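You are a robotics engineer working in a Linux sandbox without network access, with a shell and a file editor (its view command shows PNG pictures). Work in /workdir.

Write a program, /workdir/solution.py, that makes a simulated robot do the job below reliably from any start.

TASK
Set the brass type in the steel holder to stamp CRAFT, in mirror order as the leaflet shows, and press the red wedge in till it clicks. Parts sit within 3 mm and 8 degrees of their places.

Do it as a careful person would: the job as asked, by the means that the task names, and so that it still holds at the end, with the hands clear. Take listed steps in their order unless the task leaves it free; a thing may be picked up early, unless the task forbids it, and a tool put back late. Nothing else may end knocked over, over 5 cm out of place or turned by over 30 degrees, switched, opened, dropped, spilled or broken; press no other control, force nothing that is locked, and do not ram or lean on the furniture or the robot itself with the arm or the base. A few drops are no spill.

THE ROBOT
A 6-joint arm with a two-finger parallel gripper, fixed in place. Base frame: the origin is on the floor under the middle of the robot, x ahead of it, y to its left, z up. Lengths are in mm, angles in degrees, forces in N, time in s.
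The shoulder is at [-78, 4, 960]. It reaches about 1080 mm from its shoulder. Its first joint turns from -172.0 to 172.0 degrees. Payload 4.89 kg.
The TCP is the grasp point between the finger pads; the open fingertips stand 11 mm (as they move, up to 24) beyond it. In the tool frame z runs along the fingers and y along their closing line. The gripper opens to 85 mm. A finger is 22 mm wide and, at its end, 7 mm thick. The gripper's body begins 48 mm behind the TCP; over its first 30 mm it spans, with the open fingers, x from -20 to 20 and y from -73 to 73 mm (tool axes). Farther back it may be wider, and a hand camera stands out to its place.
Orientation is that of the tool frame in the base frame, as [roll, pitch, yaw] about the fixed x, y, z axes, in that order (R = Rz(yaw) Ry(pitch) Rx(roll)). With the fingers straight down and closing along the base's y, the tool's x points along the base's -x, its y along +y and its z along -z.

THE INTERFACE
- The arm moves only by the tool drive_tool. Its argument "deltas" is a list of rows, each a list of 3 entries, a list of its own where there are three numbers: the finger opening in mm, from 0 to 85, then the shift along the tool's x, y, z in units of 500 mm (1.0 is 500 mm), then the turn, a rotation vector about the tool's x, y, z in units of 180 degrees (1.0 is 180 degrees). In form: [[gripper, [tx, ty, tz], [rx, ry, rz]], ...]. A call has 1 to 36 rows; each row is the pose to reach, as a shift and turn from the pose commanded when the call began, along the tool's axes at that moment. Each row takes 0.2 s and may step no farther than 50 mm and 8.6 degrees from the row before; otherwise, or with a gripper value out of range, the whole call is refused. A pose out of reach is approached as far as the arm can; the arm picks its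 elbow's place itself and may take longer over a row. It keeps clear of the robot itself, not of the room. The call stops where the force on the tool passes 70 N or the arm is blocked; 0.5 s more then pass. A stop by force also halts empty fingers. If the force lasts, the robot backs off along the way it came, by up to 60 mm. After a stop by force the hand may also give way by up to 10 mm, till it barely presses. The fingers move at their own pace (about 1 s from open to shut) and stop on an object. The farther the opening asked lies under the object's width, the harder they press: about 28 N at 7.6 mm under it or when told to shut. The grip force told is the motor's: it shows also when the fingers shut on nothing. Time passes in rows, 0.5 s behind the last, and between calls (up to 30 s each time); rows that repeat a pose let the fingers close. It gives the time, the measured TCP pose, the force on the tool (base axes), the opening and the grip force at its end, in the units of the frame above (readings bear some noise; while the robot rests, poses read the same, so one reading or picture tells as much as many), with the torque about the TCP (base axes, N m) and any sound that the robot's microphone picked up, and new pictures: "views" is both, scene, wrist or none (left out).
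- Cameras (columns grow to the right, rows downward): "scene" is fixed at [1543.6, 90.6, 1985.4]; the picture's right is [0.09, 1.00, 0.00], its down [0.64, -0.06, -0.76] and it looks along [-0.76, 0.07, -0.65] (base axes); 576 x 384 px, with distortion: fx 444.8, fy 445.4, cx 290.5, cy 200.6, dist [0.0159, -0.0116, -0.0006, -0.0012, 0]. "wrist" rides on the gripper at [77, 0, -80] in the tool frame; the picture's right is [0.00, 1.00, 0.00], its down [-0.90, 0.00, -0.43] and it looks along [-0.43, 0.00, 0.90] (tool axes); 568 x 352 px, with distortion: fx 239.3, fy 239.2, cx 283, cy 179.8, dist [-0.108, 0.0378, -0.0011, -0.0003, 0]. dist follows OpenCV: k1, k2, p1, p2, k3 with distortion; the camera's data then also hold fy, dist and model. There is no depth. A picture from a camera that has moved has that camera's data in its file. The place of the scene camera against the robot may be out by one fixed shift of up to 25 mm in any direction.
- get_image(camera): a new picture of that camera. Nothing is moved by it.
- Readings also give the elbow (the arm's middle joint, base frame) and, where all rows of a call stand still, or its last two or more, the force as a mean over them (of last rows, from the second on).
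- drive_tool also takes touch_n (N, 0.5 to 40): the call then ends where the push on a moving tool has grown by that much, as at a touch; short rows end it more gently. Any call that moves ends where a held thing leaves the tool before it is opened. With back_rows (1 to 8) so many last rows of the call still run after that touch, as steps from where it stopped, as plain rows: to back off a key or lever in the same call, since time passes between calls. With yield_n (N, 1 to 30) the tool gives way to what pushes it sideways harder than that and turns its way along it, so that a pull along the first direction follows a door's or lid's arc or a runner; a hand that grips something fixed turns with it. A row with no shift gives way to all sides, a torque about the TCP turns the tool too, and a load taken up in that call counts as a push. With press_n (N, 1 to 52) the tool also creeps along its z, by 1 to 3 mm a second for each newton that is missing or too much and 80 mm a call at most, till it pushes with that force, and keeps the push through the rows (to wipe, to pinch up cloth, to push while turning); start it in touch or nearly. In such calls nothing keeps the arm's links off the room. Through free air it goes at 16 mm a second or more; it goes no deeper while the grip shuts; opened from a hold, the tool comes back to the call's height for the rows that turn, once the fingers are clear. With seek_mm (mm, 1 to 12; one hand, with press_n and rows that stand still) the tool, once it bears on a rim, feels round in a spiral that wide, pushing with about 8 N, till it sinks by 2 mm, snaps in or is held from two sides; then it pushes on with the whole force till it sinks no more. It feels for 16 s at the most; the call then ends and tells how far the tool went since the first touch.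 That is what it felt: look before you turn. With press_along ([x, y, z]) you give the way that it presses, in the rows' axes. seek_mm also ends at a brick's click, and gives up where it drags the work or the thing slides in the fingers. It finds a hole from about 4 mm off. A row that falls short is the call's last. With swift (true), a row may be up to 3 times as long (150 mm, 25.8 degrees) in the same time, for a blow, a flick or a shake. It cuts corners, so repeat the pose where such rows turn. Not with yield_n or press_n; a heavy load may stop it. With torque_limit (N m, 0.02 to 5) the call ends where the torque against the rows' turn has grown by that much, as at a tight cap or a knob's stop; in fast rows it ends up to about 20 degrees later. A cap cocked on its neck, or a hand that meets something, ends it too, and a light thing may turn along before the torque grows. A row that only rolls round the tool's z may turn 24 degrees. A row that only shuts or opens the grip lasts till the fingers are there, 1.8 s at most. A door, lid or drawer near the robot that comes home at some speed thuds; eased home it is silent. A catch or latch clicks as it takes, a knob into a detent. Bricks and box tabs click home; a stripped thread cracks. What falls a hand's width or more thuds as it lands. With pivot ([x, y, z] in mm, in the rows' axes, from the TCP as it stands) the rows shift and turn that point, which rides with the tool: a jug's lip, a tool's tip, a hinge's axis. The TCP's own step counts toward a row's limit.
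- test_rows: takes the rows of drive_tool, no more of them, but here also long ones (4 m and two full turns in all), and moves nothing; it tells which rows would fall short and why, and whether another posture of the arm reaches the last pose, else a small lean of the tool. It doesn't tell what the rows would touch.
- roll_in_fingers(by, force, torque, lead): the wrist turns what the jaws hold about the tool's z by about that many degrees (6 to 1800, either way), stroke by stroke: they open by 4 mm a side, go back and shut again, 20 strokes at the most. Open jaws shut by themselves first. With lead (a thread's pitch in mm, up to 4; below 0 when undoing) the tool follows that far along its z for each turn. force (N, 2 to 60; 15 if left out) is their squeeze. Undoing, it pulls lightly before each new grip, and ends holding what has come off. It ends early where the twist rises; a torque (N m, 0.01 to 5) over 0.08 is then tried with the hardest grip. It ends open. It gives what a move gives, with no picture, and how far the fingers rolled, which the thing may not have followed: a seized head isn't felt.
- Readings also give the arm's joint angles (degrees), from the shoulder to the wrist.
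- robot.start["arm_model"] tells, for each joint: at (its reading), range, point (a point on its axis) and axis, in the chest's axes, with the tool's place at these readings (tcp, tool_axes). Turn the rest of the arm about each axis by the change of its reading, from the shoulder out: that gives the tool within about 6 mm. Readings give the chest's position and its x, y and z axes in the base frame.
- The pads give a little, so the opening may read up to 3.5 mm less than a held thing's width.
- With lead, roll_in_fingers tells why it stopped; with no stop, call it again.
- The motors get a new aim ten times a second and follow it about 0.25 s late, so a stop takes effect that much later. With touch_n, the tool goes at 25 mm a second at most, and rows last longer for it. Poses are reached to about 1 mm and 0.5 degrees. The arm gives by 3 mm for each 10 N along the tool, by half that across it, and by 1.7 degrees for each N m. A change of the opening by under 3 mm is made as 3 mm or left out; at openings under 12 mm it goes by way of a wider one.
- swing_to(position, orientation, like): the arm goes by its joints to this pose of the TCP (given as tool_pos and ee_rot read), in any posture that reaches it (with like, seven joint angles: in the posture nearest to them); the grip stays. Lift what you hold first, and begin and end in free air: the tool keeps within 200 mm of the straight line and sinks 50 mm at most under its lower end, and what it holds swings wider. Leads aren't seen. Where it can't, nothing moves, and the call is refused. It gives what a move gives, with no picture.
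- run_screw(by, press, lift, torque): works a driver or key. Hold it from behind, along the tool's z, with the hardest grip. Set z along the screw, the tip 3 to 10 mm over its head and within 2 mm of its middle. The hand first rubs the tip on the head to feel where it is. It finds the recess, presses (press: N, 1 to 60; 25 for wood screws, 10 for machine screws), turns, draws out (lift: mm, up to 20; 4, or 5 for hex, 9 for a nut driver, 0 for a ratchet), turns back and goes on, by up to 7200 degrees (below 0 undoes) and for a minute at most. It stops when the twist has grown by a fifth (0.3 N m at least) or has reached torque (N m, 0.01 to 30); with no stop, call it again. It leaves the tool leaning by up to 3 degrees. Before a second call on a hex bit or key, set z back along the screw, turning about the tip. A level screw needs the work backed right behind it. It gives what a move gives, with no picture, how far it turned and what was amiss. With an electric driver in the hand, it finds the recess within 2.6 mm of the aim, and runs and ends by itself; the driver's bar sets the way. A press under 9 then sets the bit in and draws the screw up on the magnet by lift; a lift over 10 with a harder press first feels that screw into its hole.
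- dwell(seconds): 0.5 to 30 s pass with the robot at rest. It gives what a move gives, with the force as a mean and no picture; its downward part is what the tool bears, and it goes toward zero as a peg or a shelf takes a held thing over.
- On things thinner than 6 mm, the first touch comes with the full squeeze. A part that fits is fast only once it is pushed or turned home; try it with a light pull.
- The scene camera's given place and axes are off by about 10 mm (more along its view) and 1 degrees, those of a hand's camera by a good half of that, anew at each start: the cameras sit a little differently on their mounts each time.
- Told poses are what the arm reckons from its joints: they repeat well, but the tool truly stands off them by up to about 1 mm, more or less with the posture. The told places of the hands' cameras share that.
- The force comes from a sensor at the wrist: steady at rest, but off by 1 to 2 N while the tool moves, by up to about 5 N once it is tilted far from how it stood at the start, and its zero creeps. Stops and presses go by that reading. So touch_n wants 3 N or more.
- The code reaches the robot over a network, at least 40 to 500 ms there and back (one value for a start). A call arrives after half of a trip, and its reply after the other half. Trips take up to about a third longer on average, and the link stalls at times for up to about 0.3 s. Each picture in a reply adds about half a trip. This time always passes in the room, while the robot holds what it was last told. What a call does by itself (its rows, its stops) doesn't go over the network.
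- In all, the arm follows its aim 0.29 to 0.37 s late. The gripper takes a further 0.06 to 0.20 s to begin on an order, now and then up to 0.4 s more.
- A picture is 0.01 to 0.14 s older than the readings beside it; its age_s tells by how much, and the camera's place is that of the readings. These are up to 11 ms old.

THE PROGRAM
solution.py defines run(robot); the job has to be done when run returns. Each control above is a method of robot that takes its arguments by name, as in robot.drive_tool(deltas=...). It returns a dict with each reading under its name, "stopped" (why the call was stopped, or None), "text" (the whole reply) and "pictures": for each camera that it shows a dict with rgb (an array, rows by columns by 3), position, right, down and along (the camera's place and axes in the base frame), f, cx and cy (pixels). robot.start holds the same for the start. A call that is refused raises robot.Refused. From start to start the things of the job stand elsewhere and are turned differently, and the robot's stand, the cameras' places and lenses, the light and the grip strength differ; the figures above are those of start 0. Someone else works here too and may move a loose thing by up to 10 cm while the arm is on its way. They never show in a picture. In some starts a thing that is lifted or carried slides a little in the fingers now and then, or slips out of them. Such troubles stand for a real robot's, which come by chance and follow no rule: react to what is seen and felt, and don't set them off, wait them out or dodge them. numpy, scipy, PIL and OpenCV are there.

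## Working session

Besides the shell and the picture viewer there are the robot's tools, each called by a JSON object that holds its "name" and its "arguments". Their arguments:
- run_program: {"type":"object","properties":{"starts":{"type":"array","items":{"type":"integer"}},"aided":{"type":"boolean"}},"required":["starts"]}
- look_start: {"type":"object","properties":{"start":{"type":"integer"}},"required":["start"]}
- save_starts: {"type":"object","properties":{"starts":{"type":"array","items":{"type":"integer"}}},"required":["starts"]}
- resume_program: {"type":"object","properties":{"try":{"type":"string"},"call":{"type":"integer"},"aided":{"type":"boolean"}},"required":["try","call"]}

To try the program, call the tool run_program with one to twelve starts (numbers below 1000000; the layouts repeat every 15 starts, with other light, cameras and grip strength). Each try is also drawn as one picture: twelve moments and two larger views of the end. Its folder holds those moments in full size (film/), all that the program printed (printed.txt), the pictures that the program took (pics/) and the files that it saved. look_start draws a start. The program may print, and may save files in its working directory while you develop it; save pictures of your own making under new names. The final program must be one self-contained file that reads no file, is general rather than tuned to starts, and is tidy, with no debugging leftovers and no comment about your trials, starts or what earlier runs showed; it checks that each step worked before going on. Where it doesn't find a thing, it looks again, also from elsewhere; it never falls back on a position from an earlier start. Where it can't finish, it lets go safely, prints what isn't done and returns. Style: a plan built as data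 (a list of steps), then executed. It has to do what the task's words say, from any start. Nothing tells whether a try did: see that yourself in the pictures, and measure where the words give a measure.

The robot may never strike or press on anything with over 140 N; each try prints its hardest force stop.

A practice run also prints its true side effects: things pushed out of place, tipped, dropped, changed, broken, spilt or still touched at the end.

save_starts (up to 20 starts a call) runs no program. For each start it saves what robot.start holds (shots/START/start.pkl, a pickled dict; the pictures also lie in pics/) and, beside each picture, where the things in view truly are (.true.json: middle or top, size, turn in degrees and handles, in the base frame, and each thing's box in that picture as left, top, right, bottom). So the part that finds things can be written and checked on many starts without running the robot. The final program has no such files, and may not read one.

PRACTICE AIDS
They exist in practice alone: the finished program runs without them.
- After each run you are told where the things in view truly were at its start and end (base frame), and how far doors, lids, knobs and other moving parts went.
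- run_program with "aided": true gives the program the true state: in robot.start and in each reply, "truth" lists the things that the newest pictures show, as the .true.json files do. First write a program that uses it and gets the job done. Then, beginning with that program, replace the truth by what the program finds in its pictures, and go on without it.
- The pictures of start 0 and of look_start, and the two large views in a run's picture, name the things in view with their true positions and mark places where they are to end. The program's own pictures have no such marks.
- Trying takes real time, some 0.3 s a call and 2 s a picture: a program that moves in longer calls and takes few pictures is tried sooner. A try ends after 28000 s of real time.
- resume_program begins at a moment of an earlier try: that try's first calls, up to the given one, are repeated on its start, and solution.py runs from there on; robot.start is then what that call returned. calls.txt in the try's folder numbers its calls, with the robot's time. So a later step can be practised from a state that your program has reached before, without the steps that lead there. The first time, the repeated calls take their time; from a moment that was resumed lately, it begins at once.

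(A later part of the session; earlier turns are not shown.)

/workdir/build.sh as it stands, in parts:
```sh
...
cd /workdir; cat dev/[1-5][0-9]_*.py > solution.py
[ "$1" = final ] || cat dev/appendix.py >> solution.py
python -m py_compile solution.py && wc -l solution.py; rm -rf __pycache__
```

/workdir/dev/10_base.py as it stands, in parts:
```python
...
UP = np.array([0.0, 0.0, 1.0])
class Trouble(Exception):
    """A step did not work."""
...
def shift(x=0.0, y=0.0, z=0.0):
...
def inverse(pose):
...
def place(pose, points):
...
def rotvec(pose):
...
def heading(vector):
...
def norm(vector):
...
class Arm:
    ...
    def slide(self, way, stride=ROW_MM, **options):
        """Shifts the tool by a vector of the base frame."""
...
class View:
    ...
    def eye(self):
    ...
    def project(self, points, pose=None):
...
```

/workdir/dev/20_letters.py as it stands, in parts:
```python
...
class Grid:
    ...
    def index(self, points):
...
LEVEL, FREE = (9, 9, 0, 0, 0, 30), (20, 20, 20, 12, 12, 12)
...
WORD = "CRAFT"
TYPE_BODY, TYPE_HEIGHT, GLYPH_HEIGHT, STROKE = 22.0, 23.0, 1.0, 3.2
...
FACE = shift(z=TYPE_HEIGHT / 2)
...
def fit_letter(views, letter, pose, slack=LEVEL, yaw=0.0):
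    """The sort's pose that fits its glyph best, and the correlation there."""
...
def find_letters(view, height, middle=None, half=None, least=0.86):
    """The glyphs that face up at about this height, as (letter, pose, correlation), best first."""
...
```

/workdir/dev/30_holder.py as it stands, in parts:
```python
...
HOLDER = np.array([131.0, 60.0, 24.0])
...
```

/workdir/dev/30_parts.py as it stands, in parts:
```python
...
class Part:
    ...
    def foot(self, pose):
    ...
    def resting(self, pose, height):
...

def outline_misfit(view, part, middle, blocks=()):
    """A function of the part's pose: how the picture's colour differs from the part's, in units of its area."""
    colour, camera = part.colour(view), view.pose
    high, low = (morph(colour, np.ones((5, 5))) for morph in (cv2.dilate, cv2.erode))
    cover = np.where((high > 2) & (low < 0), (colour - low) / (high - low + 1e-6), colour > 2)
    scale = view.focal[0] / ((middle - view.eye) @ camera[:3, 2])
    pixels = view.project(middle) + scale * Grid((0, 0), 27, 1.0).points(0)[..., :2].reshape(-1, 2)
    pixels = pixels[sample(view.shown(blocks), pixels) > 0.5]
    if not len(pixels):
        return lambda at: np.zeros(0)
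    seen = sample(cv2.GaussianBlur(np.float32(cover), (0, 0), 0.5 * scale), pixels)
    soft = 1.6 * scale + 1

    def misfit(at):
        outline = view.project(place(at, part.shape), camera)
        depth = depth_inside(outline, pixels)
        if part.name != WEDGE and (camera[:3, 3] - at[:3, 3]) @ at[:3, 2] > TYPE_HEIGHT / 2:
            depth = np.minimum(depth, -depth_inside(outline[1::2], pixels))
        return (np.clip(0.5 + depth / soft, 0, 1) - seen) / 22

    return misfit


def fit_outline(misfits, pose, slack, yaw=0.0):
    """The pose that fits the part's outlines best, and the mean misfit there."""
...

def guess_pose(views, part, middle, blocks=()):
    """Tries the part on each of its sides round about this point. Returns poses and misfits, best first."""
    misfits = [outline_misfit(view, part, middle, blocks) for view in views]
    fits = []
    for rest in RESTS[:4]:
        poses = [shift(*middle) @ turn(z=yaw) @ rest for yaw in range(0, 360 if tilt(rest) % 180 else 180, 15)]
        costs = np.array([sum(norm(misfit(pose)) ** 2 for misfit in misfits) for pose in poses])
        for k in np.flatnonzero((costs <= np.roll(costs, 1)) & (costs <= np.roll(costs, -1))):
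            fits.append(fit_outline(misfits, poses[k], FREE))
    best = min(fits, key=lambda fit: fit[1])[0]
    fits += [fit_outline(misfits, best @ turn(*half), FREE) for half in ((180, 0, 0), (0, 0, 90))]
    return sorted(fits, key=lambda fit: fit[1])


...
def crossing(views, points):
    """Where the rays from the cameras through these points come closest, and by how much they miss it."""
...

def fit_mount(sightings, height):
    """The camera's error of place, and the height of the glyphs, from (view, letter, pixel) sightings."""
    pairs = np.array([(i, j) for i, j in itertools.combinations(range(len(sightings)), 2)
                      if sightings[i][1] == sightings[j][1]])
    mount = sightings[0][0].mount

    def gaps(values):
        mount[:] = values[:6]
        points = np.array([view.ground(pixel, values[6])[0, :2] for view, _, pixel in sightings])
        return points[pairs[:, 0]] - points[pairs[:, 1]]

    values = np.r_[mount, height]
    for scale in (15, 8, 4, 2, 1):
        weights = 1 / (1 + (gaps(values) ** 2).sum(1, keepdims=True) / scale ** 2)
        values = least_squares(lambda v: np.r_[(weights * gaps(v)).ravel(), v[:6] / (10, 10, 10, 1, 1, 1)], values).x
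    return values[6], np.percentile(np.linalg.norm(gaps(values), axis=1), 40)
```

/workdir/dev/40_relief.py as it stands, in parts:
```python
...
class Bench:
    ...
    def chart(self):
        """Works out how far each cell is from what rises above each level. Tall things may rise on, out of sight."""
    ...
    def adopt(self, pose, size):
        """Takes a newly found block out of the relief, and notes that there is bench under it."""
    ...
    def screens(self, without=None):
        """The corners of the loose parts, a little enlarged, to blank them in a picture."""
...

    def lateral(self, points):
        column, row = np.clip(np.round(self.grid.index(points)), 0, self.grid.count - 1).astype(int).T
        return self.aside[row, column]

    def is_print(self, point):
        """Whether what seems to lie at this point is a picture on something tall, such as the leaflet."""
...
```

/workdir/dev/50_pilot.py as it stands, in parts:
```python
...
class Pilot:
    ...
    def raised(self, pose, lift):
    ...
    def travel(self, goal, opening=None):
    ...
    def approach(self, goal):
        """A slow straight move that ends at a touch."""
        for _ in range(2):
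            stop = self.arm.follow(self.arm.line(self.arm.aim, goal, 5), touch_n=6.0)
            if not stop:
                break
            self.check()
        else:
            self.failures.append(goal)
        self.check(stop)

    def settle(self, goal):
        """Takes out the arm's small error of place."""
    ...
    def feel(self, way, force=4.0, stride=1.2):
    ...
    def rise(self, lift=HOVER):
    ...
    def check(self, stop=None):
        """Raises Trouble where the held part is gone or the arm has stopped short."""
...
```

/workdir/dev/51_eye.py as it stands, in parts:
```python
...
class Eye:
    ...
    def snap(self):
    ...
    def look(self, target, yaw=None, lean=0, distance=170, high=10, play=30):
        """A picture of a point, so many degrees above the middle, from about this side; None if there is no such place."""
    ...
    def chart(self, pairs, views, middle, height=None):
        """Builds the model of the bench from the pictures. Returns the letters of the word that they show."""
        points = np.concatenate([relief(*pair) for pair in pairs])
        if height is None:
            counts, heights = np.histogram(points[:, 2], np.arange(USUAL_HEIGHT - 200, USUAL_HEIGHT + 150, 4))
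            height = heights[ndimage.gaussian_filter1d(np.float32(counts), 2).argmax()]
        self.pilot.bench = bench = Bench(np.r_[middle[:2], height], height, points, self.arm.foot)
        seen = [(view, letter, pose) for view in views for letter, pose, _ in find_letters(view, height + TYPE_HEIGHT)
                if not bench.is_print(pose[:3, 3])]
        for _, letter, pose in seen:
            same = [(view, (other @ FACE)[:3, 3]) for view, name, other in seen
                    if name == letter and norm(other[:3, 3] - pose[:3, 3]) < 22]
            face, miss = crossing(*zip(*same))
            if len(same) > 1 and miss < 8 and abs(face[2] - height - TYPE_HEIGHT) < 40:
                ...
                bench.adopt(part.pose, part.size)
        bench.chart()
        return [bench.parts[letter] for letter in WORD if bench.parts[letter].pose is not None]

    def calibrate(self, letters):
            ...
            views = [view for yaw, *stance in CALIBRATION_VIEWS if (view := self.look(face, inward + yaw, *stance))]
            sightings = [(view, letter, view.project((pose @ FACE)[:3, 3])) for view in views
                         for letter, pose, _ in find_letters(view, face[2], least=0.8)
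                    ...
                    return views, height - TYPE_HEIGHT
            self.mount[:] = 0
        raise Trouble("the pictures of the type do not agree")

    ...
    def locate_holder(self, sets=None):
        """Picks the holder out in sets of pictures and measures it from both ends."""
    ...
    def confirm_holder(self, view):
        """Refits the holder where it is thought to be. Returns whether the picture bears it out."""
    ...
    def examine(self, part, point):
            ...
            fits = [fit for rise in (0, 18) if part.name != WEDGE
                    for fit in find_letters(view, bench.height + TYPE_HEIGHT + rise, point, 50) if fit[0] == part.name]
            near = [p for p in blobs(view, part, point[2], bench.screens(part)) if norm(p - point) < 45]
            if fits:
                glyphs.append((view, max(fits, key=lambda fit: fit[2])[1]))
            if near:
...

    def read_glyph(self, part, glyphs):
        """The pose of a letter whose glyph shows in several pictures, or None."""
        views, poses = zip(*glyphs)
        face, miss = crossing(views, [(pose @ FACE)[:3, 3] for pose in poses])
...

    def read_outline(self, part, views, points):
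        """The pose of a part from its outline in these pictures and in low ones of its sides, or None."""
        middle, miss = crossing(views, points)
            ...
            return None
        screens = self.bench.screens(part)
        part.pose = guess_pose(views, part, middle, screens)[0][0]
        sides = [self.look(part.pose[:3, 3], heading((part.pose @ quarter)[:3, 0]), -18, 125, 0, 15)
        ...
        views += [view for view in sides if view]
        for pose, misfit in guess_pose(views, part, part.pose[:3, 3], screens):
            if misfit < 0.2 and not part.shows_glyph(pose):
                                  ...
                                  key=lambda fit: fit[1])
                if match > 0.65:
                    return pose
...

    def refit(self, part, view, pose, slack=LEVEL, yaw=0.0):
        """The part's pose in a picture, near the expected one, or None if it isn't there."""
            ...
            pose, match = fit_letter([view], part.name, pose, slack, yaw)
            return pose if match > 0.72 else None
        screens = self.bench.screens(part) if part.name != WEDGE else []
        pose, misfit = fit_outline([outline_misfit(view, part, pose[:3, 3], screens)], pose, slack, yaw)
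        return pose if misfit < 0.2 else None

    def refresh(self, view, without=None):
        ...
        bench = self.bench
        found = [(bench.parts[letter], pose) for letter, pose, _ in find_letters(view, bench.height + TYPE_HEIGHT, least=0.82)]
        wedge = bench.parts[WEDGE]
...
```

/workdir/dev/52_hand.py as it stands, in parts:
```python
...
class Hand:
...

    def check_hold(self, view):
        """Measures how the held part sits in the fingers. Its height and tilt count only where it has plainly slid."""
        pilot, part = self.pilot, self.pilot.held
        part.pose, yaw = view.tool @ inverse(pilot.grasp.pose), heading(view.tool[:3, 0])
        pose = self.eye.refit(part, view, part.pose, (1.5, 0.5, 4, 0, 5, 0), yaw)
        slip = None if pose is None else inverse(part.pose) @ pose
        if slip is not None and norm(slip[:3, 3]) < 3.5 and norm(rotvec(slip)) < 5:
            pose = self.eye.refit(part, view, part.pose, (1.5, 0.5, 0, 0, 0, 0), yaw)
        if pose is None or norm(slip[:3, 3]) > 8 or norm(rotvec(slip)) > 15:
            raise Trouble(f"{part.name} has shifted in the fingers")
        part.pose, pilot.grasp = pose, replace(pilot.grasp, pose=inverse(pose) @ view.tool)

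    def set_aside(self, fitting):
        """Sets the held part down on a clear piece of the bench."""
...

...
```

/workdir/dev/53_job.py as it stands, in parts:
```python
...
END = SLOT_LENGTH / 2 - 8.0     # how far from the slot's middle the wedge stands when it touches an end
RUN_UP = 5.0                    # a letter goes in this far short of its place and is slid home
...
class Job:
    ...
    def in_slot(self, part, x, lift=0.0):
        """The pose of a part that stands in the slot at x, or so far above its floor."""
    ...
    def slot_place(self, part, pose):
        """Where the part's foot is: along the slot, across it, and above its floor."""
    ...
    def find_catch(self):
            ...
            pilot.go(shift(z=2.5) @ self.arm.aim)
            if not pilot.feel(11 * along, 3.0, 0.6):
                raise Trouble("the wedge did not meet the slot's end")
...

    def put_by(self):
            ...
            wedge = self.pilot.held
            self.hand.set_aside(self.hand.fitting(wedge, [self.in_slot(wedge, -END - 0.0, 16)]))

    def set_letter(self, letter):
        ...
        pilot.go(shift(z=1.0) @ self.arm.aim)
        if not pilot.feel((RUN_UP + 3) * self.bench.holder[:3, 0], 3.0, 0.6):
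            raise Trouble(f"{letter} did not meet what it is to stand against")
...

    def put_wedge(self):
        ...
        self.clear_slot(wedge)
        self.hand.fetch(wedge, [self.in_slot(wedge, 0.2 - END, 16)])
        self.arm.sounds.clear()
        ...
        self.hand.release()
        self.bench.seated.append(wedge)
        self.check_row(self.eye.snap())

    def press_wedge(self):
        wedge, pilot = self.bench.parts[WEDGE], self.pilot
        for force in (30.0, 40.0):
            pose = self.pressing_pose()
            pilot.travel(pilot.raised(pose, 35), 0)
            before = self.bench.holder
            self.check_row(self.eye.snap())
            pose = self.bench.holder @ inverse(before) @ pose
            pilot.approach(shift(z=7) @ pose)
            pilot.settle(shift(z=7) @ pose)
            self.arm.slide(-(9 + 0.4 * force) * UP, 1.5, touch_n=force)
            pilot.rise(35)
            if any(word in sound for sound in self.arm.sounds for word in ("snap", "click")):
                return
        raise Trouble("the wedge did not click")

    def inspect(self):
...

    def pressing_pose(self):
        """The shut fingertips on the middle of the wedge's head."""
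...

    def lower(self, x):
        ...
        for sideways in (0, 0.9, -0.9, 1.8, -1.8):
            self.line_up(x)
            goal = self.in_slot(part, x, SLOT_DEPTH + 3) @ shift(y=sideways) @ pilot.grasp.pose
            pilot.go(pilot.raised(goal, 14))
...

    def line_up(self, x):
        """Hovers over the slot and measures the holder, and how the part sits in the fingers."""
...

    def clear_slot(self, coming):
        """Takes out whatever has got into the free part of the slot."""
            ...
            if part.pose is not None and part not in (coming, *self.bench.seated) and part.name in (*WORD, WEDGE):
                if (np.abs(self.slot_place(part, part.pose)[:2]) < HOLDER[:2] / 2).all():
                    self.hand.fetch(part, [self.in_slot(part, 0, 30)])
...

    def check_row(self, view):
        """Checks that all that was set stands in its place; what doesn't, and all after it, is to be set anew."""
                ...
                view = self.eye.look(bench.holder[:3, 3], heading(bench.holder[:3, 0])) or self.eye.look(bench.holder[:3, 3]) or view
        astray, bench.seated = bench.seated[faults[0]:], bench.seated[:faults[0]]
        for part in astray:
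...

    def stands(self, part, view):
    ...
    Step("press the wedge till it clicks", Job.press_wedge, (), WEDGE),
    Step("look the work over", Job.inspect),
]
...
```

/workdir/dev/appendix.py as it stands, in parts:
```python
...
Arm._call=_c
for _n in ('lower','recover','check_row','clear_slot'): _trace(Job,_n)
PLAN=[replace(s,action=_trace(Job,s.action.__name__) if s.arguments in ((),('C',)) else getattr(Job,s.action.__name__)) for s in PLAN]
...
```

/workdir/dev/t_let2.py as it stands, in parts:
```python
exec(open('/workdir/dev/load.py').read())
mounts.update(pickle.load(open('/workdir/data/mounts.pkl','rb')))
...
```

```bash
cd /workdir && python - <<'E'
def sub(p,*pairs):
    s=open('/workdir/dev/'+p).read()
    for a,b in pairs:
        if isinstance(a,tuple): i=s.index(a[0]); j=s.index(a[1],i); s=s[:i]+b+s[j:]
        else:
            assert a in s,(p,a); s=s.replace(a,b)
    open('/workdir/dev/'+p,'w').write(s)
open('/workdir/dev/ed.py','w').write('''def sub(p,*pairs):
    s=open('/workdir/dev/'+p).read()
    for a,b in pairs:
        if isinstance(a,tuple): i=s.index(a[0]); j=s.index(a[1],i) if a[1] else len(s); s=s[:i]+b+s[j:]
        else:
            assert a in s,(p,a); s=s.replace(a,b)
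    open('/workdir/dev/'+p,'w').write(s)
''')
sub('30_parts.py',
 ('def outline_misfit(view, part, middle, blocks=()):\n    """A function of the part\'s pose: how the picture\'s colour differs from the part\'s, in units of its area."""',
  'def outline_misfit(view, part, middle, blocks=(), rim=0.0):\n    """A function of the part\'s pose: where the picture lacks or exceeds its outline above the height rim."""'),
 ("outline = view.project(place(at, part.shape), camera)","outline = view.project(np.maximum(place(at, part.shape), (-np.inf, -np.inf, rim)), camera)"),
 ("def guess_pose(views, part, middle, blocks=()):","def guess_pose(views, part, middle, blocks=(), rim=0.0):"),
 ("outline_misfit(view, part, middle, blocks) for","outline_misfit(view, part, middle, blocks, rim) for"))
sub('40_relief.py',
 ("    def lateral(self, points):",'''    def on_holder(self, point):
        return self.holder is not None and (np.abs(place(inverse(self.holder), point)[:2]) < HOLDER[:2] / 2).all()

    def rim(self, point):
        """The height below which a part at this point is hidden."""
        return self.holder[2, 3] if self.on_holder(point) else 0.0

    def lateral(self, points):'''))
sub('51_eye.py',
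 (("        seen = [(view, letter, pose) for view in views","        bench.chart()\n        return [bench"),'''        seen = [(view, *fit) for view in views for fit in find_letters(view, height + TYPE_HEIGHT)
                if not bench.is_print(fit[1][:3, 3])]
        for _, letter, near, _ in seen:
            same = [(view, pose, match) for view, name, pose, match in seen
                    if name == letter and norm((pose - near)[:3, 3]) < 22]
            pose, miss = triangulate(same)
            if len(same) > 1 and miss < 8 and abs(pose[2, 3] - height) < 50:
                part = bench.parts[letter]
                part.sure = abs(part.foot(pose) - height) < 5
                part.pose = part.resting(pose, height) if part.sure else pose
                bench.adopt(part.pose, part.size)
'''),
 (("            sightings = [(view, letter, view.project","            self.mount[:] = 0"),'''            height, scatter = face[2], np.inf
            for least in (0.78, 0.86):
                sightings = [(view, letter, view.project((pose @ FACE)[:3, 3])) for view in views
                             for letter, pose, _ in find_letters(view, height, least=least)
                             if letter in WORD and not self.bench.is_print(pose[:3, 3])]
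                if len(views) >= 5 and len(sightings) >= 10:
                    height, scatter = fit_mount(sightings, height)
            if scatter < 0.7:
                return views, height - TYPE_HEIGHT
'''),
 ("glyphs.append((view, max(fits, key=lambda fit: fit[2])[1]))","glyphs.append((view, *max(fits, key=lambda fit: fit[2])[1:]))"),
 ("point, 50) if fit[0]","point, 50, 0.78) if fit[0]"),
 (("        views, poses = zip(*glyphs)","\n    def read_outline"),'''        pose, miss = triangulate(glyphs)
        pose, match = fit_letter([view for view, _, _ in glyphs], part.name, pose, FREE)
        return pose if miss < 4 and match > 0.85 else None
'''),
 ("screens = self.bench.screens(part)\n        part.pose = guess_pose(views, part, middle, screens)[0][0]","hidden = self.bench.screens(part), self.bench.rim(middle)\n        part.pose = guess_pose(views, part, middle, *hidden)[0][0]"),
 ("part.pose[:3, 3], screens):","part.pose[:3, 3], *hidden):"),
 ("if match > 0.65:","if match > 0.75:"),
 ("return pose if match > 0.72 else None","return pose if match > 0.8 else None"),
 (("        screens = self.bench.screens(part) if part.name","        return pose if misfit < 0.2 else None"),'''        hidden = () if part is self.pilot.held else (self.bench.screens(part), self.bench.rim(pose[:3, 3]))
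        pose, misfit = fit_outline([outline_misfit(view, part, pose[:3, 3], *hidden)], pose, slack, yaw)
'''),
 ("TYPE_HEIGHT, least=0.82)","TYPE_HEIGHT, least=0.9)"))
sub('30_parts.py',("def fit_mount(",'''def triangulate(glyphs):
    """A letter's pose from sightings (view, pose, match) at a guessed height, and by how much their rays miss it."""
    face, miss = crossing([view for view, _, _ in glyphs], [(pose @ FACE)[:3, 3] for _, pose, _ in glyphs])
    best = max(glyphs, key=lambda sighting: sighting[2])[1]
    return shift(*(face - (best @ FACE)[:3, 3])) @ best, miss


def fit_mount('''))
sub('52_hand.py',
 (("    def check_hold","    def set_aside"),'''    def check_hold(self, view):
        """Measures how the held part sits in the fingers, with no more freedom than it has plainly used."""
        pilot, part = self.pilot, self.pilot.held
        part.pose, yaw = view.tool @ inverse(pilot.grasp.pose), heading(view.tool[:3, 0])
        pose = self.eye.refit(part, view, part.pose, (2, 0.5, 3, 0, 5, 0), yaw)
        if pose is not None and norm(rotvec(inverse(part.pose) @ pose)) < 7:
            slid = norm((pose - part.pose)[:3, 3]) > 2
            pose = self.eye.refit(part, view, part.pose, (2, 0.5, 3 * slid, 0, 0, 0), yaw)
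        if pose is None or norm((pose - part.pose)[:3, 3]) > 8 or norm(rotvec(inverse(part.pose) @ pose)) > 15:
            raise Trouble(f"{part.name} has shifted in the fingers")
        part.pose, pilot.grasp = pose, replace(pilot.grasp, pose=inverse(pose) @ view.tool)

'''))
sub('53_job.py',
 ("-END - 0.0, 16","0.2 - END, 16"),
 ("(RUN_UP + 3) *","(RUN_UP + 6) *"),("pilot.feel(11 * along","pilot.feel(13 * along"),
 ("        self.bench.seated.append(wedge)\n        self.check_row(self.eye.snap())","        self.bench.seated.append(wedge)\n        self.check_row()"),
 (("    def press_wedge","    def pressing_pose"),'''    def press_wedge(self):
        pilot = self.pilot
        for force in (30.0, 40.0):
            self.hover(lambda: pilot.raised(self.pressing_pose(), 40))
            pose = self.pressing_pose()
            pilot.travel(pilot.raised(pose, 30))
            pilot.approach(shift(z=7) @ pose)
            pilot.settle(shift(z=7) @ pose)
            self.arm.slide(-(10 + 0.4 * force) * UP, 1.5, touch_n=force)
            pilot.rise(40)
            if any(word in sound for sound in self.arm.sounds for word in ("snap", "click")):
                return
            self.check_row()
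        raise Trouble("the wedge did not click")

'''),
 ("            self.line_up(x)\n","            self.hand.check_hold(self.hover(lambda: pilot.raised(self.in_slot(part, x) @ pilot.grasp.pose, 42)))\n"),
 (("    def line_up","    def clear_slot"),'''    def hover(self, where):
        """Takes the shut hand to a place over the holder, and returns a picture that shows the holder to be there."""
        for _ in range(3):
            self.pilot.travel(where(), 0)
            view = self.eye.snap()
            if self.eye.confirm_holder(view):
                return view
            self.eye.locate_holder()
        raise Trouble("the holder does not stay put")

'''),
 ("(np.abs(self.slot_place(part, part.pose)[:2]) < HOLDER[:2] / 2).all()","self.bench.on_holder(part.pose[:3, 3])"),
 (("    def check_row","        astray, bench.seated"),'''    def check_row(self, view=None):
        """Checks that all that was set stands in its place; what doesn't, and all after it, is to be set anew."""
        bench, faults = self.bench, None
        for distance in (150, 170, 190):
            view = view or self.eye.look(bench.holder[:3, 3], heading(bench.holder[:3, 0]), 0, distance, 8, 105)
            if view and self.eye.confirm_holder(view):
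                faults = [k for k, part in enumerate(bench.seated) if not self.stands(part, view)]
                if not faults:
                    return
            else:
                self.eye.locate_holder()
            view = None
        if faults is None:
            raise Trouble("the row is not to be seen")
'''),
 ("Job.inspect","Job.check_row"))
sub('50_pilot.py',("        self.check(stop)\n\n    def settle","        self.check(stop)\n\n    def settle"))
sub('appendix.py',("for _n in ('lower','recover','check_row','clear_slot')","for _n in ('lower','recover')"))
E
./build.sh
cat > dev/sum.sh <<'E'
#!/bin/bash
for d in /workdir/runs/$1_start*; do echo "== $(basename $d) $(tail -1 $d/dev.log)"; grep -h "STOP\|HEARD\|Error" $d/dev.log | cut -c1-170; done
E
chmod +x dev/sum.sh
```

```text
1790 solution.py
```

{"name": "run_program", "arguments": {"starts": [1,2,5,7,11,12], "aided": true}}

```text
start 1: the program ran to its end; ended at 1286 s after 631 calls; force stops 0; side effects: none; picture: runs/015_start1/film.png
truly, at the start (base frame, mm): type holder middle [268.0, 764.0, 752.0], turned 5.0 degrees; letter c type middle [152.0, 883.0, 752.0], turned 84.0 degrees; letter r type middle [218.0, 903.0, 752.0], turned -148.0 degrees; letter a type middle [197.0, 618.0, 752.0], turned 144.0 degrees; letter f type middle [69.0, 568.0, 752.0], turned -31.0 degrees; letter t type middle [242.0, 667.0, 752.0], turned 176.0 degrees; locking wedge middle [366.0, 656.0, 748.0], turned -142.0 degrees; letter e type middle [72.0, 715.0, 762.0], turned 0.0 degrees; type board middle [95.0, 740.0, 747.0], turned 0.0 degrees; letter j type middle [118.0, 815.0, 762.0], turned 0.0 degrees
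truly, at the end (base frame, mm): type holder middle [269.0, 763.0, 752.0], turned 5.0 degrees; letter r type middle [218.0, 903.0, 752.0], turned -148.0 degrees; letter a type middle [197.0, 618.0, 752.0], turned 144.0 degrees; letter f type middle [69.0, 568.0, 752.0], turned -31.0 degrees; letter t type middle [242.0, 667.0, 752.0], turned 176.0 degrees; locking wedge middle [339.0, 672.0, 755.0], turned 150.0 degrees; type board middle [95.0, 740.0, 747.0], turned 0.0 degrees; leaflet middle [239.0, 1049.0, 873.0], turned 0.0 degrees; cracked strap middle [594.0, 964.0, 746.0], turned 8.0 degrees
Could not feel which end of the slot takes the wedge: wedge slipped out of the fingers.
Could not feel which end of the slot takes the wedge: the wedge did not meet the slot's end.
Could not feel which end of the slot takes the wedge: wedge has shifted in the fingers.
Could not feel which end of the slot takes the wedge: wedge has shifted in the fingers.
Could not feel which end of the slot takes the wedge: wedge has shifted in the fingers.
Could not feel which end of the slot takes the wedge: wedge has shifted in the fingers.
Could not feel which end of the slot takes the wedge: wedge has shifted in the fingers.
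Could not feel which end of the slot takes the wedge: wedge has shifted in the fingers.
Could not free the hand: wedge slipped out of the fingers.
Could not feel which end of the slot takes the wedge: wedge slipped out of the fingers.
Could not feel which end of the slot takes the wedge: wedge has shifted in the fingers.
Could not feel which end of the slot takes the wedge: wedge slipped out of the fingers.
Could not feel which end of the slot takes the wedge: wedge has shifted in the fingers.
Could not feel which end of the slot takes the wedge: wedge has shifted in the fingers.
Could not feel which end of the slot takes the wedge: wedge has shifted in the fingers.
Not done: feel which end of the slot takes the wedge; stand the wedge aside; set C; set R; set A; set F; set T; put the wedge in; press the wedge till it clicks; look the work over.

start 2: the program ran to its end; ended at 2194 s after 1197 calls; force stops 0; side effects: none; picture: runs/015_start2/film.png
truly, at the start (base frame, mm): type holder middle [792.0, -264.0, 752.0], turned -178.0 degrees; letter c type middle [832.0, -66.0, 752.0], turned 157.0 degrees; letter r type middle [909.0, -259.0, 752.0], turned 72.0 degrees; letter a type middle [905.0, -392.0, 752.0], turned -123.0 degrees; letter f type middle [977.0, -85.0, 752.0], turned 14.0 degrees; letter t type middle [666.0, -236.0, 752.0], turned 142.0 degrees; locking wedge middle [875.0, -341.0, 748.0], turned 11.0 degrees; letter e type middle [815.0, -122.0, 762.0], turned -90.0 degrees; type board middle [840.0, -145.0, 747.0], turned -90.0 degrees; letter g type middle [865.0, -122.0, 762.0], turned 90.0 degrees
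truly, at the end (base frame, mm): type holder middle [792.0, -264.0, 752.0], turned -179.0 degrees; letter c type middle [749.0, -265.0, 766.0], turned -179.0 degrees; letter r type middle [767.0, -265.0, 766.0], turned -179.0 degrees; letter a type middle [787.0, -264.0, 766.0], turned -179.0 degrees; letter f type middle [804.0, -264.0, 766.0], turned -179.0 degrees; letter t type middle [819.0, -264.0, 766.0], turned -179.0 degrees; locking wedge middle [835.0, -263.0, 769.0], turned -179.0 degrees; type board middle [840.0, -145.0, 747.0], turned -90.0 degrees; letter e type middle [815.0, -122.0, 762.0], turned -90.0 degrees; letter g type middle [865.0, -122.0, 762.0], turned 90.0 degrees; leaflet middle [1070.0, -327.0, 873.0], turned -90.0 degrees
Could not put the wedge in: wedge does not go into the slot.
Could not put the wedge in: wedge does not go into the slot.
Could not put the wedge in: wedge does not go into the slot.
Could not put the wedge in: wedge does not go into the slot.
Could not put the wedge in: wedge does not go into the slot.
Could not put the wedge in: wedge does not go into the slot.
Could not put the wedge in: wedge does not go into the slot.
Could not put the wedge in: wedge does not go into the slot.
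Could not put the wedge in: wedge does not go into the slot.
Could not put the wedge in: wedge does not go into the slot.
Could not put the wedge in: wedge does not go into the slot.
Could not put the wedge in: wedge does not go into the slot.
CRAFT is set and the wedge has clicked.

start 5: the program ran to its end; ended at 690 s after 398 calls; force stops 0; side effects: none; picture: runs/015_start5/film.png
truly, at the start (base frame, mm): type holder middle [862.0, -250.0, 752.0], turned 86.0 degrees; letter c type middle [932.0, -361.0, 752.0], turned 118.0 degrees; letter r type middle [781.0, -358.0, 752.0], turned -22.0 degrees; letter a type middle [662.0, -225.0, 752.0], turned 11.0 degrees; letter f type middle [941.0, -21.0, 752.0], turned 148.0 degrees; letter t type middle [740.0, -300.0, 752.0], turned -127.0 degrees; locking wedge middle [746.0, -233.0, 748.0], turned -89.0 degrees
truly, at the end (base frame, mm): type holder middle [862.0, -250.0, 752.0], turned 86.0 degrees; letter c type middle [864.0, -207.0, 766.0], turned 86.0 degrees; letter r type middle [864.0, -225.0, 766.0], turned 86.0 degrees; letter a type middle [862.0, -245.0, 766.0], turned 86.0 degrees; letter f type middle [861.0, -262.0, 766.0], turned 86.0 degrees; letter t type middle [860.0, -276.0, 766.0], turned 86.0 degrees; locking wedge middle [859.0, -293.0, 769.0], turned -94.0 degrees; letter j type middle [915.0, -118.0, 762.0], turned -90.0 degrees; type board middle [840.0, -95.0, 747.0], turned -90.0 degrees; leaflet middle [1075.0, -259.0, 873.0], turned -88.0 degrees; letter g type middle [865.0, -72.0, 762.0], turned 90.0 degrees; letter e type middle [815.0, -72.0, 762.0], turned -90.0 degrees; cracked strap middle [1064.0, -594.0, 746.0], turned -82.0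 degrees
Could not put the wedge in: wedge does not go into the slot.
CRAFT is set and the wedge has clicked.

start 7: the program ran to its end; ended at 633 s after 342 calls; force stops 0; side effects: none; picture: runs/015_start7/film.png
truly, at the start (base frame, mm): type holder middle [896.0, -369.0, 752.0], turned 66.0 degrees; letter c type middle [709.0, -250.0, 752.0], turned -143.0 degrees; letter r type middle [818.0, -15.0, 752.0], turned -151.0 degrees; letter a type middle [964.0, -122.0, 752.0], turned 102.0 degrees; letter f type middle [714.0, -202.0, 752.0], turned 154.0 degrees; letter t type middle [879.0, -204.0, 752.0], turned 166.0 degrees; locking wedge middle [817.0, -193.0, 748.0], turned -8.0 degrees
truly, at the end (base frame, mm): type holder middle [896.0, -369.0, 752.0], turned 66.0 degrees; letter c type middle [913.0, -329.0, 766.0], turned 66.0 degrees; letter r type middle [906.0, -346.0, 766.0], turned 66.0 degrees; letter a type middle [898.0, -364.0, 766.0], turned 66.0 degrees; letter f type middle [891.0, -379.0, 766.0], turned 66.0 degrees; letter t type middle [885.0, -393.0, 766.0], turned 66.0 degrees; locking wedge middle [879.0, -408.0, 769.0], turned 66.0 degrees; leaflet middle [1144.0, -275.0, 873.0], turned -87.0 degrees; letter j type middle [915.0, -118.0, 762.0], turned -90.0 degrees; cracked strap middle [1064.0, -594.0, 746.0], turned -82.0 degrees; type board middle [840.0, -95.0, 747.0], turned -90.0 degrees; letter e type middle [815.0, -72.0, 762.0], turned -90.0 degrees; scrap tray middle [1060.0, -700.0, 752.0], turned -90.0 degrees
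CRAFT is set and the wedge has clicked.

start 11: the program ran to its end; ended at 1655 s after 948 calls; force stops 0; side effects: none; picture: runs/015_start11/film.png
truly, at the start (base frame, mm): type holder middle [419.0, 825.0, 752.0], turned -11.0 degrees; letter c type middle [432.0, 897.0, 752.0], turned 120.0 degrees; letter r type middle [422.0, 635.0, 752.0], turned -176.0 degrees; letter a type middle [218.0, 912.0, 752.0], turned 71.0 degrees; letter f type middle [367.0, 737.0, 752.0], turned -129.0 degrees; letter t type middle [355.0, 667.0, 752.0], turned -93.0 degrees; locking wedge middle [460.0, 715.0, 748.0], turned -139.0 degrees
truly, at the end (base frame, mm): type holder middle [420.0, 824.0, 752.0], turned -10.0 degrees; letter c type middle [432.0, 897.0, 752.0], turned 120.0 degrees; letter r type middle [422.0, 635.0, 752.0], turned -176.0 degrees; letter f type middle [367.0, 737.0, 752.0], turned -129.0 degrees; letter t type middle [355.0, 667.0, 752.0], turned -93.0 degrees; locking wedge middle [433.0, 711.0, 755.0], turned -30.0 degrees; type board middle [230.0, 793.0, 747.0], turned -4.0 degrees; letter e type middle [205.0, 770.0, 762.0], turned -4.0 degrees; letter g type middle [208.0, 820.0, 762.0], turned 176.0 degrees; leaflet middle [444.0, 1066.0, 873.0], turned -5.0 degrees; cracked strap middle [744.0, 1014.0, 746.0], turned 8.0 degrees
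Could not feel which end of the slot takes the wedge: the wedge did not meet the slot's end.
Could not feel which end of the slot takes the wedge: the wedge did not meet the slot's end.
Could not feel which end of the slot takes the wedge: the wedge did not meet the slot's end.
Could not feel which end of the slot takes the wedge: the wedge did not meet the slot's end.
Could not feel which end of the slot takes the wedge: the wedge did not meet the slot's floor.
Could not feel which end of the slot takes the wedge: the wedge did not meet the slot's end.
Could not feel which end of the slot takes the wedge: the wedge did not meet the slot's end.
Could not feel which end of the slot takes the wedge: the wedge did not meet the slot's end.
Could not feel which end of the slot takes the wedge: the wedge did not meet the slot's end.
Could not feel which end of the slot takes the wedge: the wedge did not meet the slot's end.
Could not feel which end of the slot takes the wedge: the wedge did not meet the slot's end.
Could not feel which end of the slot takes the wedge: the wedge did not meet the slot's end.
Could not feel which end of the slot takes the wedge: the wedge did not meet the slot's end.
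Could not feel which end of the slot takes the wedge: the wedge did not meet the slot's end.
Not done: feel which end of the slot takes the wedge; stand the wedge aside; set C; set R; set A; set F; set T; put the wedge in; press the wedge till it clicks; look the work over.

start 12: the program ran to its end; ended at 7630 s after 3587 calls; force stops 0; side effects: none; picture: runs/015_start12/film.png
truly, at the start (base frame, mm): type holder middle [835.0, -408.0, 752.0], turned 2.0 degrees; letter c type middle [700.0, -366.0, 752.0], turned 75.0 degrees; letter r type middle [795.0, -297.0, 752.0], turned 69.0 degrees; letter a type middle [695.0, -112.0, 752.0], turned -157.0 degrees; letter f type middle [802.0, -251.0, 752.0], turned -20.0 degrees; letter t type middle [846.0, -342.0, 752.0], turned -57.0 degrees; locking wedge middle [952.0, -343.0, 748.0], turned 129.0 degrees
truly, at the end (base frame, mm): type holder middle [835.0, -408.0, 752.0], turned 2.0 degrees; letter c type middle [708.0, -432.0, 752.0], turned 75.0 degrees; letter r type middle [795.0, -297.0, 752.0], turned 69.0 degrees; letter a type middle [695.0, -112.0, 752.0], turned -157.0 degrees; letter f type middle [802.0, -251.0, 752.0], turned -20.0 degrees; letter t type middle [846.0, -342.0, 752.0], turned -57.0 degrees; locking wedge middle [724.0, -336.0, 748.0], turned -124.0 degrees; type board middle [840.0, -145.0, 747.0], turned -90.0 degrees; letter e type middle [815.0, -122.0, 762.0], turned -90.0 degrees; letter j type middle [915.0, -168.0, 762.0], turned -90.0 degrees; letter g type middle [865.0, -122.0, 762.0], turned 90.0 degrees; leaflet middle [1106.0, -330.0, 873.0], turned -92.0 degrees
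Could not feel which end of the slot takes the wedge: wedge can't be taken the right way round.
Could not feel which end of the slot takes the wedge: wedge can't be taken the right way round.
Could not feel which end of the slot takes the wedge: wedge can't be taken the right way round.
Could not feel which end of the slot takes the wedge: wedge can't be taken the right way round.
Could not feel which end of the slot takes the wedge: wedge can't be taken the right way round.
Could not feel which end of the slot takes the wedge: wedge can't be taken the right way round.
Could not feel which end of the slot takes the wedge: wedge can't be taken the right way round.
Could not feel which end of the slot takes the wedge: wedge can't be taken the right way round.
Could not feel which end of the slot takes the wedge: wedge can't be taken the right way round.
Could not feel which end of the slot takes the wedge: wedge can't be taken the right way round.
Could not feel which end of the slot takes the wedge: wedge can't be taken the right way round.
Could not feel which end of the slot takes the wedge: wedge can't be taken the right way round.
Could not feel which end of the slot takes the wedge: wedge can't be taken the right way round.
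Could not feel which end of the slot takes the wedge: wedge can't be taken the right way round.
Not done: feel which end of the slot takes the wedge; stand the wedge aside; set C; set R; set A; set F; set T; put the wedge in; press the wedge till it clicks; look the work over.
```

```bash
cd /workdir && wc -l dev/[1-5][0-9]_*.py dev/appendix.py && cat dev/10_base.py
```

```text
  322 dev/10_base.py
  195 dev/20_letters.py
   85 dev/30_holder.py
  153 dev/30_parts.py
  136 dev/40_relief.py
  118 dev/50_pilot.py
  268 dev/51_eye.py
  193 dev/52_hand.py
  229 dev/53_job.py
   91 dev/appendix.py
 1790 total
"""Set the type CRAFT in the steel holder, mirrored, and lock it with the red wedge.

Lengths are in mm, angles in degrees, forces in N. A pose is a 4 x 4 matrix in the base frame.
"""
import functools
import itertools
from dataclasses import dataclass, replace

import cv2
import numpy as np
from scipy import ndimage
from scipy.optimize import least_squares
from scipy.spatial.transform import Rotation

UP = np.array([0.0, 0.0, 1.0])


class Trouble(Exception):
    """A step did not work."""


# ---------------------------------------------------------------- poses

def shift(x=0.0, y=0.0, z=0.0):
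    pose = np.eye(4)
    pose[:3, 3] = x, y, z
    return pose


def turn(x=0.0, y=0.0, z=0.0):
    """The turn by this rotation vector."""
    pose = np.eye(4)
    pose[:3, :3] = cv2.Rodrigues(np.radians([float(x), float(y), float(z)]))[0]
    return pose


def nudge(six):
    return shift(*six[:3]) @ turn(*six[3:6])


def inverse(pose):
    return np.linalg.inv(pose)


def place(pose, points):
    return np.asarray(points, float) @ pose[:3, :3].T + pose[:3, 3]


def rotvec(pose):
    return Rotation.from_matrix(pose[:3, :3]).as_rotvec(degrees=True)


def heading(vector):
    return np.degrees(np.arctan2(vector[1], vector[0]))


def bearing(angle):
    return np.array([np.cos(np.radians(angle)), np.sin(np.radians(angle)), 0.0])


def wrap(angle):
    return (angle + 180) % 360 - 180


def norm(vector):
    return float(np.linalg.norm(vector))


def tilt(pose):
    """The angle between the pose's z and the vertical."""
    return np.degrees(np.arccos(np.clip(pose[2, 2], -1, 1)))


def hanging(yaw, lean=0.0):
    """Fingers down with the camera's side towards yaw; a lean above 0 raises the camera."""
    return turn(z=yaw) @ turn(x=180) @ turn(y=lean)


def yaw_and_swing(pose):
    """Splits a tool's orientation into a yaw and a swing about the tool's own x and y."""
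    x, y, z, w = Rotation.from_matrix((pose @ turn(x=180))[:3, :3]).as_quat()
    yaw = np.degrees(2 * np.arctan2(z, w))
    return yaw, rotvec(inverse(hanging(yaw)) @ pose)


def corners(low, high):
    return np.array(list(itertools.product(*zip(low, high))), float)


def lattice(block, counts):
    """Points spread evenly between the eight corners of a block."""
    shares = [np.linspace((1, 0), (0, 1), count) for count in counts]
    return np.einsum("ia,jb,kc,abcx->ijkx", *shares, block.reshape(2, 2, 2, 3)).reshape(-1, 3)


# ---------------------------------------------------------------- the arm

OPEN = 85.0
PAD = 11.0              # half the width of a finger
ROW_MM, ROW_DEG, CALL_ROWS = 45.0, 8.0, 21


def fingertip(gap):
    """How far the fingertips stand beyond the TCP."""
    return float(np.interp(gap, [0, 22, 40, 60, OPEN], [24, 23.6, 22.2, 18.5, 11]))


def finger_blocks(gap):
    """The fingers and their links as convex blocks in the tool frame."""
    tip, pad = fingertip(gap), gap / 2
    cuts = [(tip, PAD, pad, pad + 7), (tip - 9, PAD, pad, pad + 7.5), (tip - 22, PAD, pad, pad + 15),
            (tip - 40, 12, pad, pad + 19), (tip - 48, 16, 0.8 * pad, pad + 31), (-62, 19, 0.4 * pad, 53 + pad / 2)]
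    rings = [corners((-x, inner, z), (x, outer, z))[::2] for z, x, inner, outer in cuts]
    return [np.r_[a, b] * [1, side, 1] for a, b in zip(rings, rings[1:]) for side in (1, -1)]


def tool_pose(reply):
    pose = shift(*reply["tool_pos"])
    pose[:3, :3] = Rotation.from_euler("xyz", reply["ee_rot"], degrees=True).as_matrix()
    return pose


class Arm:
    """Straight moves in the base frame, and what the joints allow."""

    def __init__(self, robot):
        self.robot = robot
        self.reply = robot.start
        self.aim = tool_pose(robot.start)
        self.opening = OPEN
        self.sounds = []
        model = robot.start["arm_model"]
        points = np.array(model["point"]) + robot.start["chest position"]
        tcp = np.array(model["tcp"]) + robot.start["chest position"]
        side, fingers = np.array(model["axis"][1]), np.array(model["axis"][6])
        wrist = points[6] + fingers * ((points[5] - points[6]) @ fingers)
        self.foot = points[0]
        self.upper = norm(np.cross(points[3] - points[1], side))
        self.fore = norm(np.cross(points[4] - points[3], side))
        self.offset = (wrist - self.foot) @ side
        self.link = norm(wrist - points[5])
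        self.hand = norm(tcp - wrist)

    @property
    def pose(self):
        return tool_pose(self.reply)

    @property
    def gap(self):
        return self.reply["finger_gap"]

    def outward(self, point):
        """The bearing and the distance of a point from the first joint's axis."""
        ray = np.asarray(point)[:2] - self.foot[:2]
        return heading(ray), norm(ray)

    def posture(self, pose):
        """Base, elbow, wrist and roll angles at a pose, and the middles of the wrist's housings."""
        fingers = pose[:3, 2]
        wrist = pose[:3, 3] - self.hand * fingers
        azimuth, radius = self.outward(wrist)
        base = azimuth - np.degrees(np.arcsin(min(1.0, self.offset / radius)))
        side = bearing(base + 90)
        link = np.cross(fingers, side)
        link /= norm(link)
        knuckle = wrist - self.link * link
        span = norm(knuckle - self.offset * side - self.foot)
        bend = (span ** 2 - self.upper ** 2 - self.fore ** 2) / (2 * self.upper * self.fore)
        elbow = np.degrees(np.arccos(np.clip(bend, -1, 1)))
        roll = np.degrees(np.arctan2(link @ pose[:3, 1], -link @ pose[:3, 0]))
        swivel = np.degrees(np.arccos(np.clip(fingers @ side, -1, 1)))
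        return base, elbow, swivel, roll, np.array([wrist, knuckle, knuckle - self.offset * side])

    def reaches(self, pose, least_bend=12.0):
        base, elbow, swivel, roll, _ = self.posture(pose)
        return abs(base) < 160 and least_bend <= elbow < 150 and 22 < swivel < 150 and abs(roll) < 170

    def within_reach(self, pose, least_bend):
        """The pose, drawn in towards the base as far as the elbow needs."""
        step = shift(*(-2 * bearing(self.outward(pose[:3, 3])[0])))
        for _ in range(200):
            if self.posture(pose)[1] >= least_bend:
                break
            pose = step @ pose
        return pose

    def line(self, start, goal, stride=ROW_MM):
        """Poses from start to goal, turning the way round that the last joint allows."""
        (yaw0, swing0), (yaw1, swing1) = yaw_and_swing(start), yaw_and_swing(goal)
        (base0, bend0, _, roll0, _), (base1, bend1, _, roll1, _) = self.posture(start), self.posture(goal)
        expected = (base1 - base0) - (roll1 - roll0)
        spin = expected + wrap(yaw1 - yaw0 - expected)
        way = goal[:3, 3] - start[:3, 3]
        count = int(max(1, np.ceil(norm(way) / stride), np.ceil((abs(spin) + norm(swing1 - swing0)) / ROW_DEG)))
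        poses = []
        for part in np.arange(1, count + 1) / count:
            pose = (shift(*(start[:3, 3] + part * way)) @ hanging(yaw0 + part * spin)
                    @ turn(*(swing0 + part * (swing1 - swing0))))
            poses.append(self.within_reach(pose, min(bend0, bend1, 25.0) - 3))
        return poses

    def follow(self, poses, opening=None, **options):
        """Drives through the poses. Returns why the arm stopped short, or None."""
        if opening is not None:
            self.opening = float(np.clip(opening, 0, OPEN))
        rows, last = [], self.aim
        for pose in poses:
            step = inverse(last) @ pose
            count = int(max(1, np.ceil(norm(step[:3, 3]) / (ROW_MM + 3))))
            rows += [last @ nudge(np.r_[step[:3, 3], rotvec(step)] * k / count) for k in range(1, count + 1)]
            last = pose
        for first in range(0, len(rows), CALL_ROWS):
            stop = self._call(rows[first:first + CALL_ROWS], options)
            if stop:
                return stop
        return None

    def _call(self, rows, options):
        steps = [inverse(self.aim) @ row for row in rows]
        deltas = [[self.opening, (step[:3, 3] / 500).tolist(), (rotvec(step) / 180).tolist()] for step in steps]
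        self.reply = self.robot.drive_tool(deltas=deltas, **options)
        if self.reply.get("heard"):
            self.sounds.append(str(self.reply["heard"]))
        stop = self.reply["stopped"] or ("out of reach" if "out of reach" in self.reply["text"] else None)
        if not stop:
            self.aim = rows[-1]
        elif "row's line" in stop and norm(rotvec(steps[-1])) < 0.01:
            way = rows[-1][:3, 3] - self.aim[:3, 3]
            got = (self.pose[:3, 3] - self.aim[:3, 3]) @ way / max(way @ way, 1e-9)
            self.aim = shift(*(way * got)) @ self.aim
        else:
            self.aim = self.pose
        return stop

    def move(self, goal, stride=ROW_MM, opening=None, **options):
        poses = self.line(self.aim, goal, stride)
        return self.follow(poses + poses[-1:], opening, **options)

    def slide(self, way, stride=ROW_MM, **options):
        """Shifts the tool by a vector of the base frame."""
        count = int(max(1, np.ceil(norm(way) / stride)))
        return self.follow([shift(*(way * k / count)) @ self.aim for k in range(1, count + 1)], **options)

    def feel(self, way, force=4.0, stride=1.5):
        """Creeps along a vector. Returns whether something stopped the tool twice at the same place."""
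        goal, touched = self.aim[:3, 3] + way, None
        for _ in range(5):
            stop = self.slide(goal - self.aim[:3, 3], stride, touch_n=force)
            if not stop or "force" not in stop:
                return False
            if touched is not None and abs((self.pose[:3, 3] - touched) @ way) < 0.4 * norm(way):
                break
            touched, stride = self.pose[:3, 3], min(stride, 1.0)
        return True

    def grip(self, opening):
        self.follow([self.aim] * 2, opening)
        return self.gap


# ---------------------------------------------------------------- pictures

class View:
    """A picture, and the camera that took it. mount is the camera's error of place, shared by its views."""

    def __init__(self, picture, mount=None, tool=None, gap=OPEN):
        self.rgb = np.asarray(picture["rgb"])[..., :3].astype(np.float32)
        self.told = shift(*picture["position"])
        axes = np.array([picture["right"], picture["down"], picture["along"]]).T
        self.told[:3, :3] = Rotation.from_matrix(axes).as_matrix()
        self.focal = np.array([picture["f"], picture.get("fy", picture["f"])], float)
        self.centre = np.array([picture["cx"], picture["cy"]], float)
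        self.dist = np.array(picture.get("dist", np.zeros(5)), float)
        self.mount = np.zeros(6) if mount is None else mount
        self.tool, self.gap = tool, gap

    def shine(self):
        return np.sqrt(self.rgb[..., :2].mean(-1) + 4)

    def yellow(self):
        return np.sqrt(np.maximum(self.rgb[..., 1] - self.rgb[..., 2], 0) + 10)

    @property
    def pose(self):
        return self.told @ nudge(self.mount)

    @property
    def eye(self):
        return self.pose[:3, 3]

    def project(self, points, pose=None):
        pose = self.pose if pose is None else pose
        local = (np.asarray(points, float) - pose[:3, 3]) @ pose[:3, :3]
        flat = local[..., :2] / np.maximum(local[..., 2:], 1e-3)
        x, y = np.clip(flat[..., 0], -9, 9), np.clip(flat[..., 1], -9, 9)
        k1, k2, p1, p2, k3 = self.dist
        r2 = np.minimum(x * x + y * y, 3.0)
        radial = 1 + r2 * (k1 + r2 * (k2 + r2 * k3))
        bent = np.stack([x * radial + 2 * p1 * x * y + p2 * (r2 + 2 * x * x),
                         y * radial + 2 * p2 * x * y + p1 * (r2 + 2 * y * y)], -1)
        return bent * self.focal + self.centre

    def ground(self, pixels, height):
        """The points at this height that the pixels show."""
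        flat = (np.asarray(pixels, float).reshape(-1, 1, 2) - self.centre) / self.focal
        flat = cv2.undistortPoints(flat, np.eye(3), self.dist).reshape(-1, 2)
        rays = np.c_[flat, np.ones(len(flat))] @ self.pose[:3, :3].T
        return self.eye + rays * ((height - self.eye[2]) / np.minimum(rays[:, 2:], -1e-3))

    def sees(self, point):
        return sample(cv2.erode(self.shown(), np.ones((25, 25))), self.project([point]))[0] > 0.5

    def shown(self, blocks=()):
        """1 where the picture shows the room, 0 at its border, on the hand and on these convex blocks."""
        mask = np.zeros(self.rgb.shape[:2], np.uint8)
        mask[3:-3, 3:-3] = 1
        hand = [] if self.tool is None else [place(self.tool, block) for block in finger_blocks(self.gap)]
        for block in hand + list(blocks):
            cv2.fillConvexPoly(mask, cv2.convexHull(np.int32(self.project(block))), 0)
        return np.float32(mask)
```

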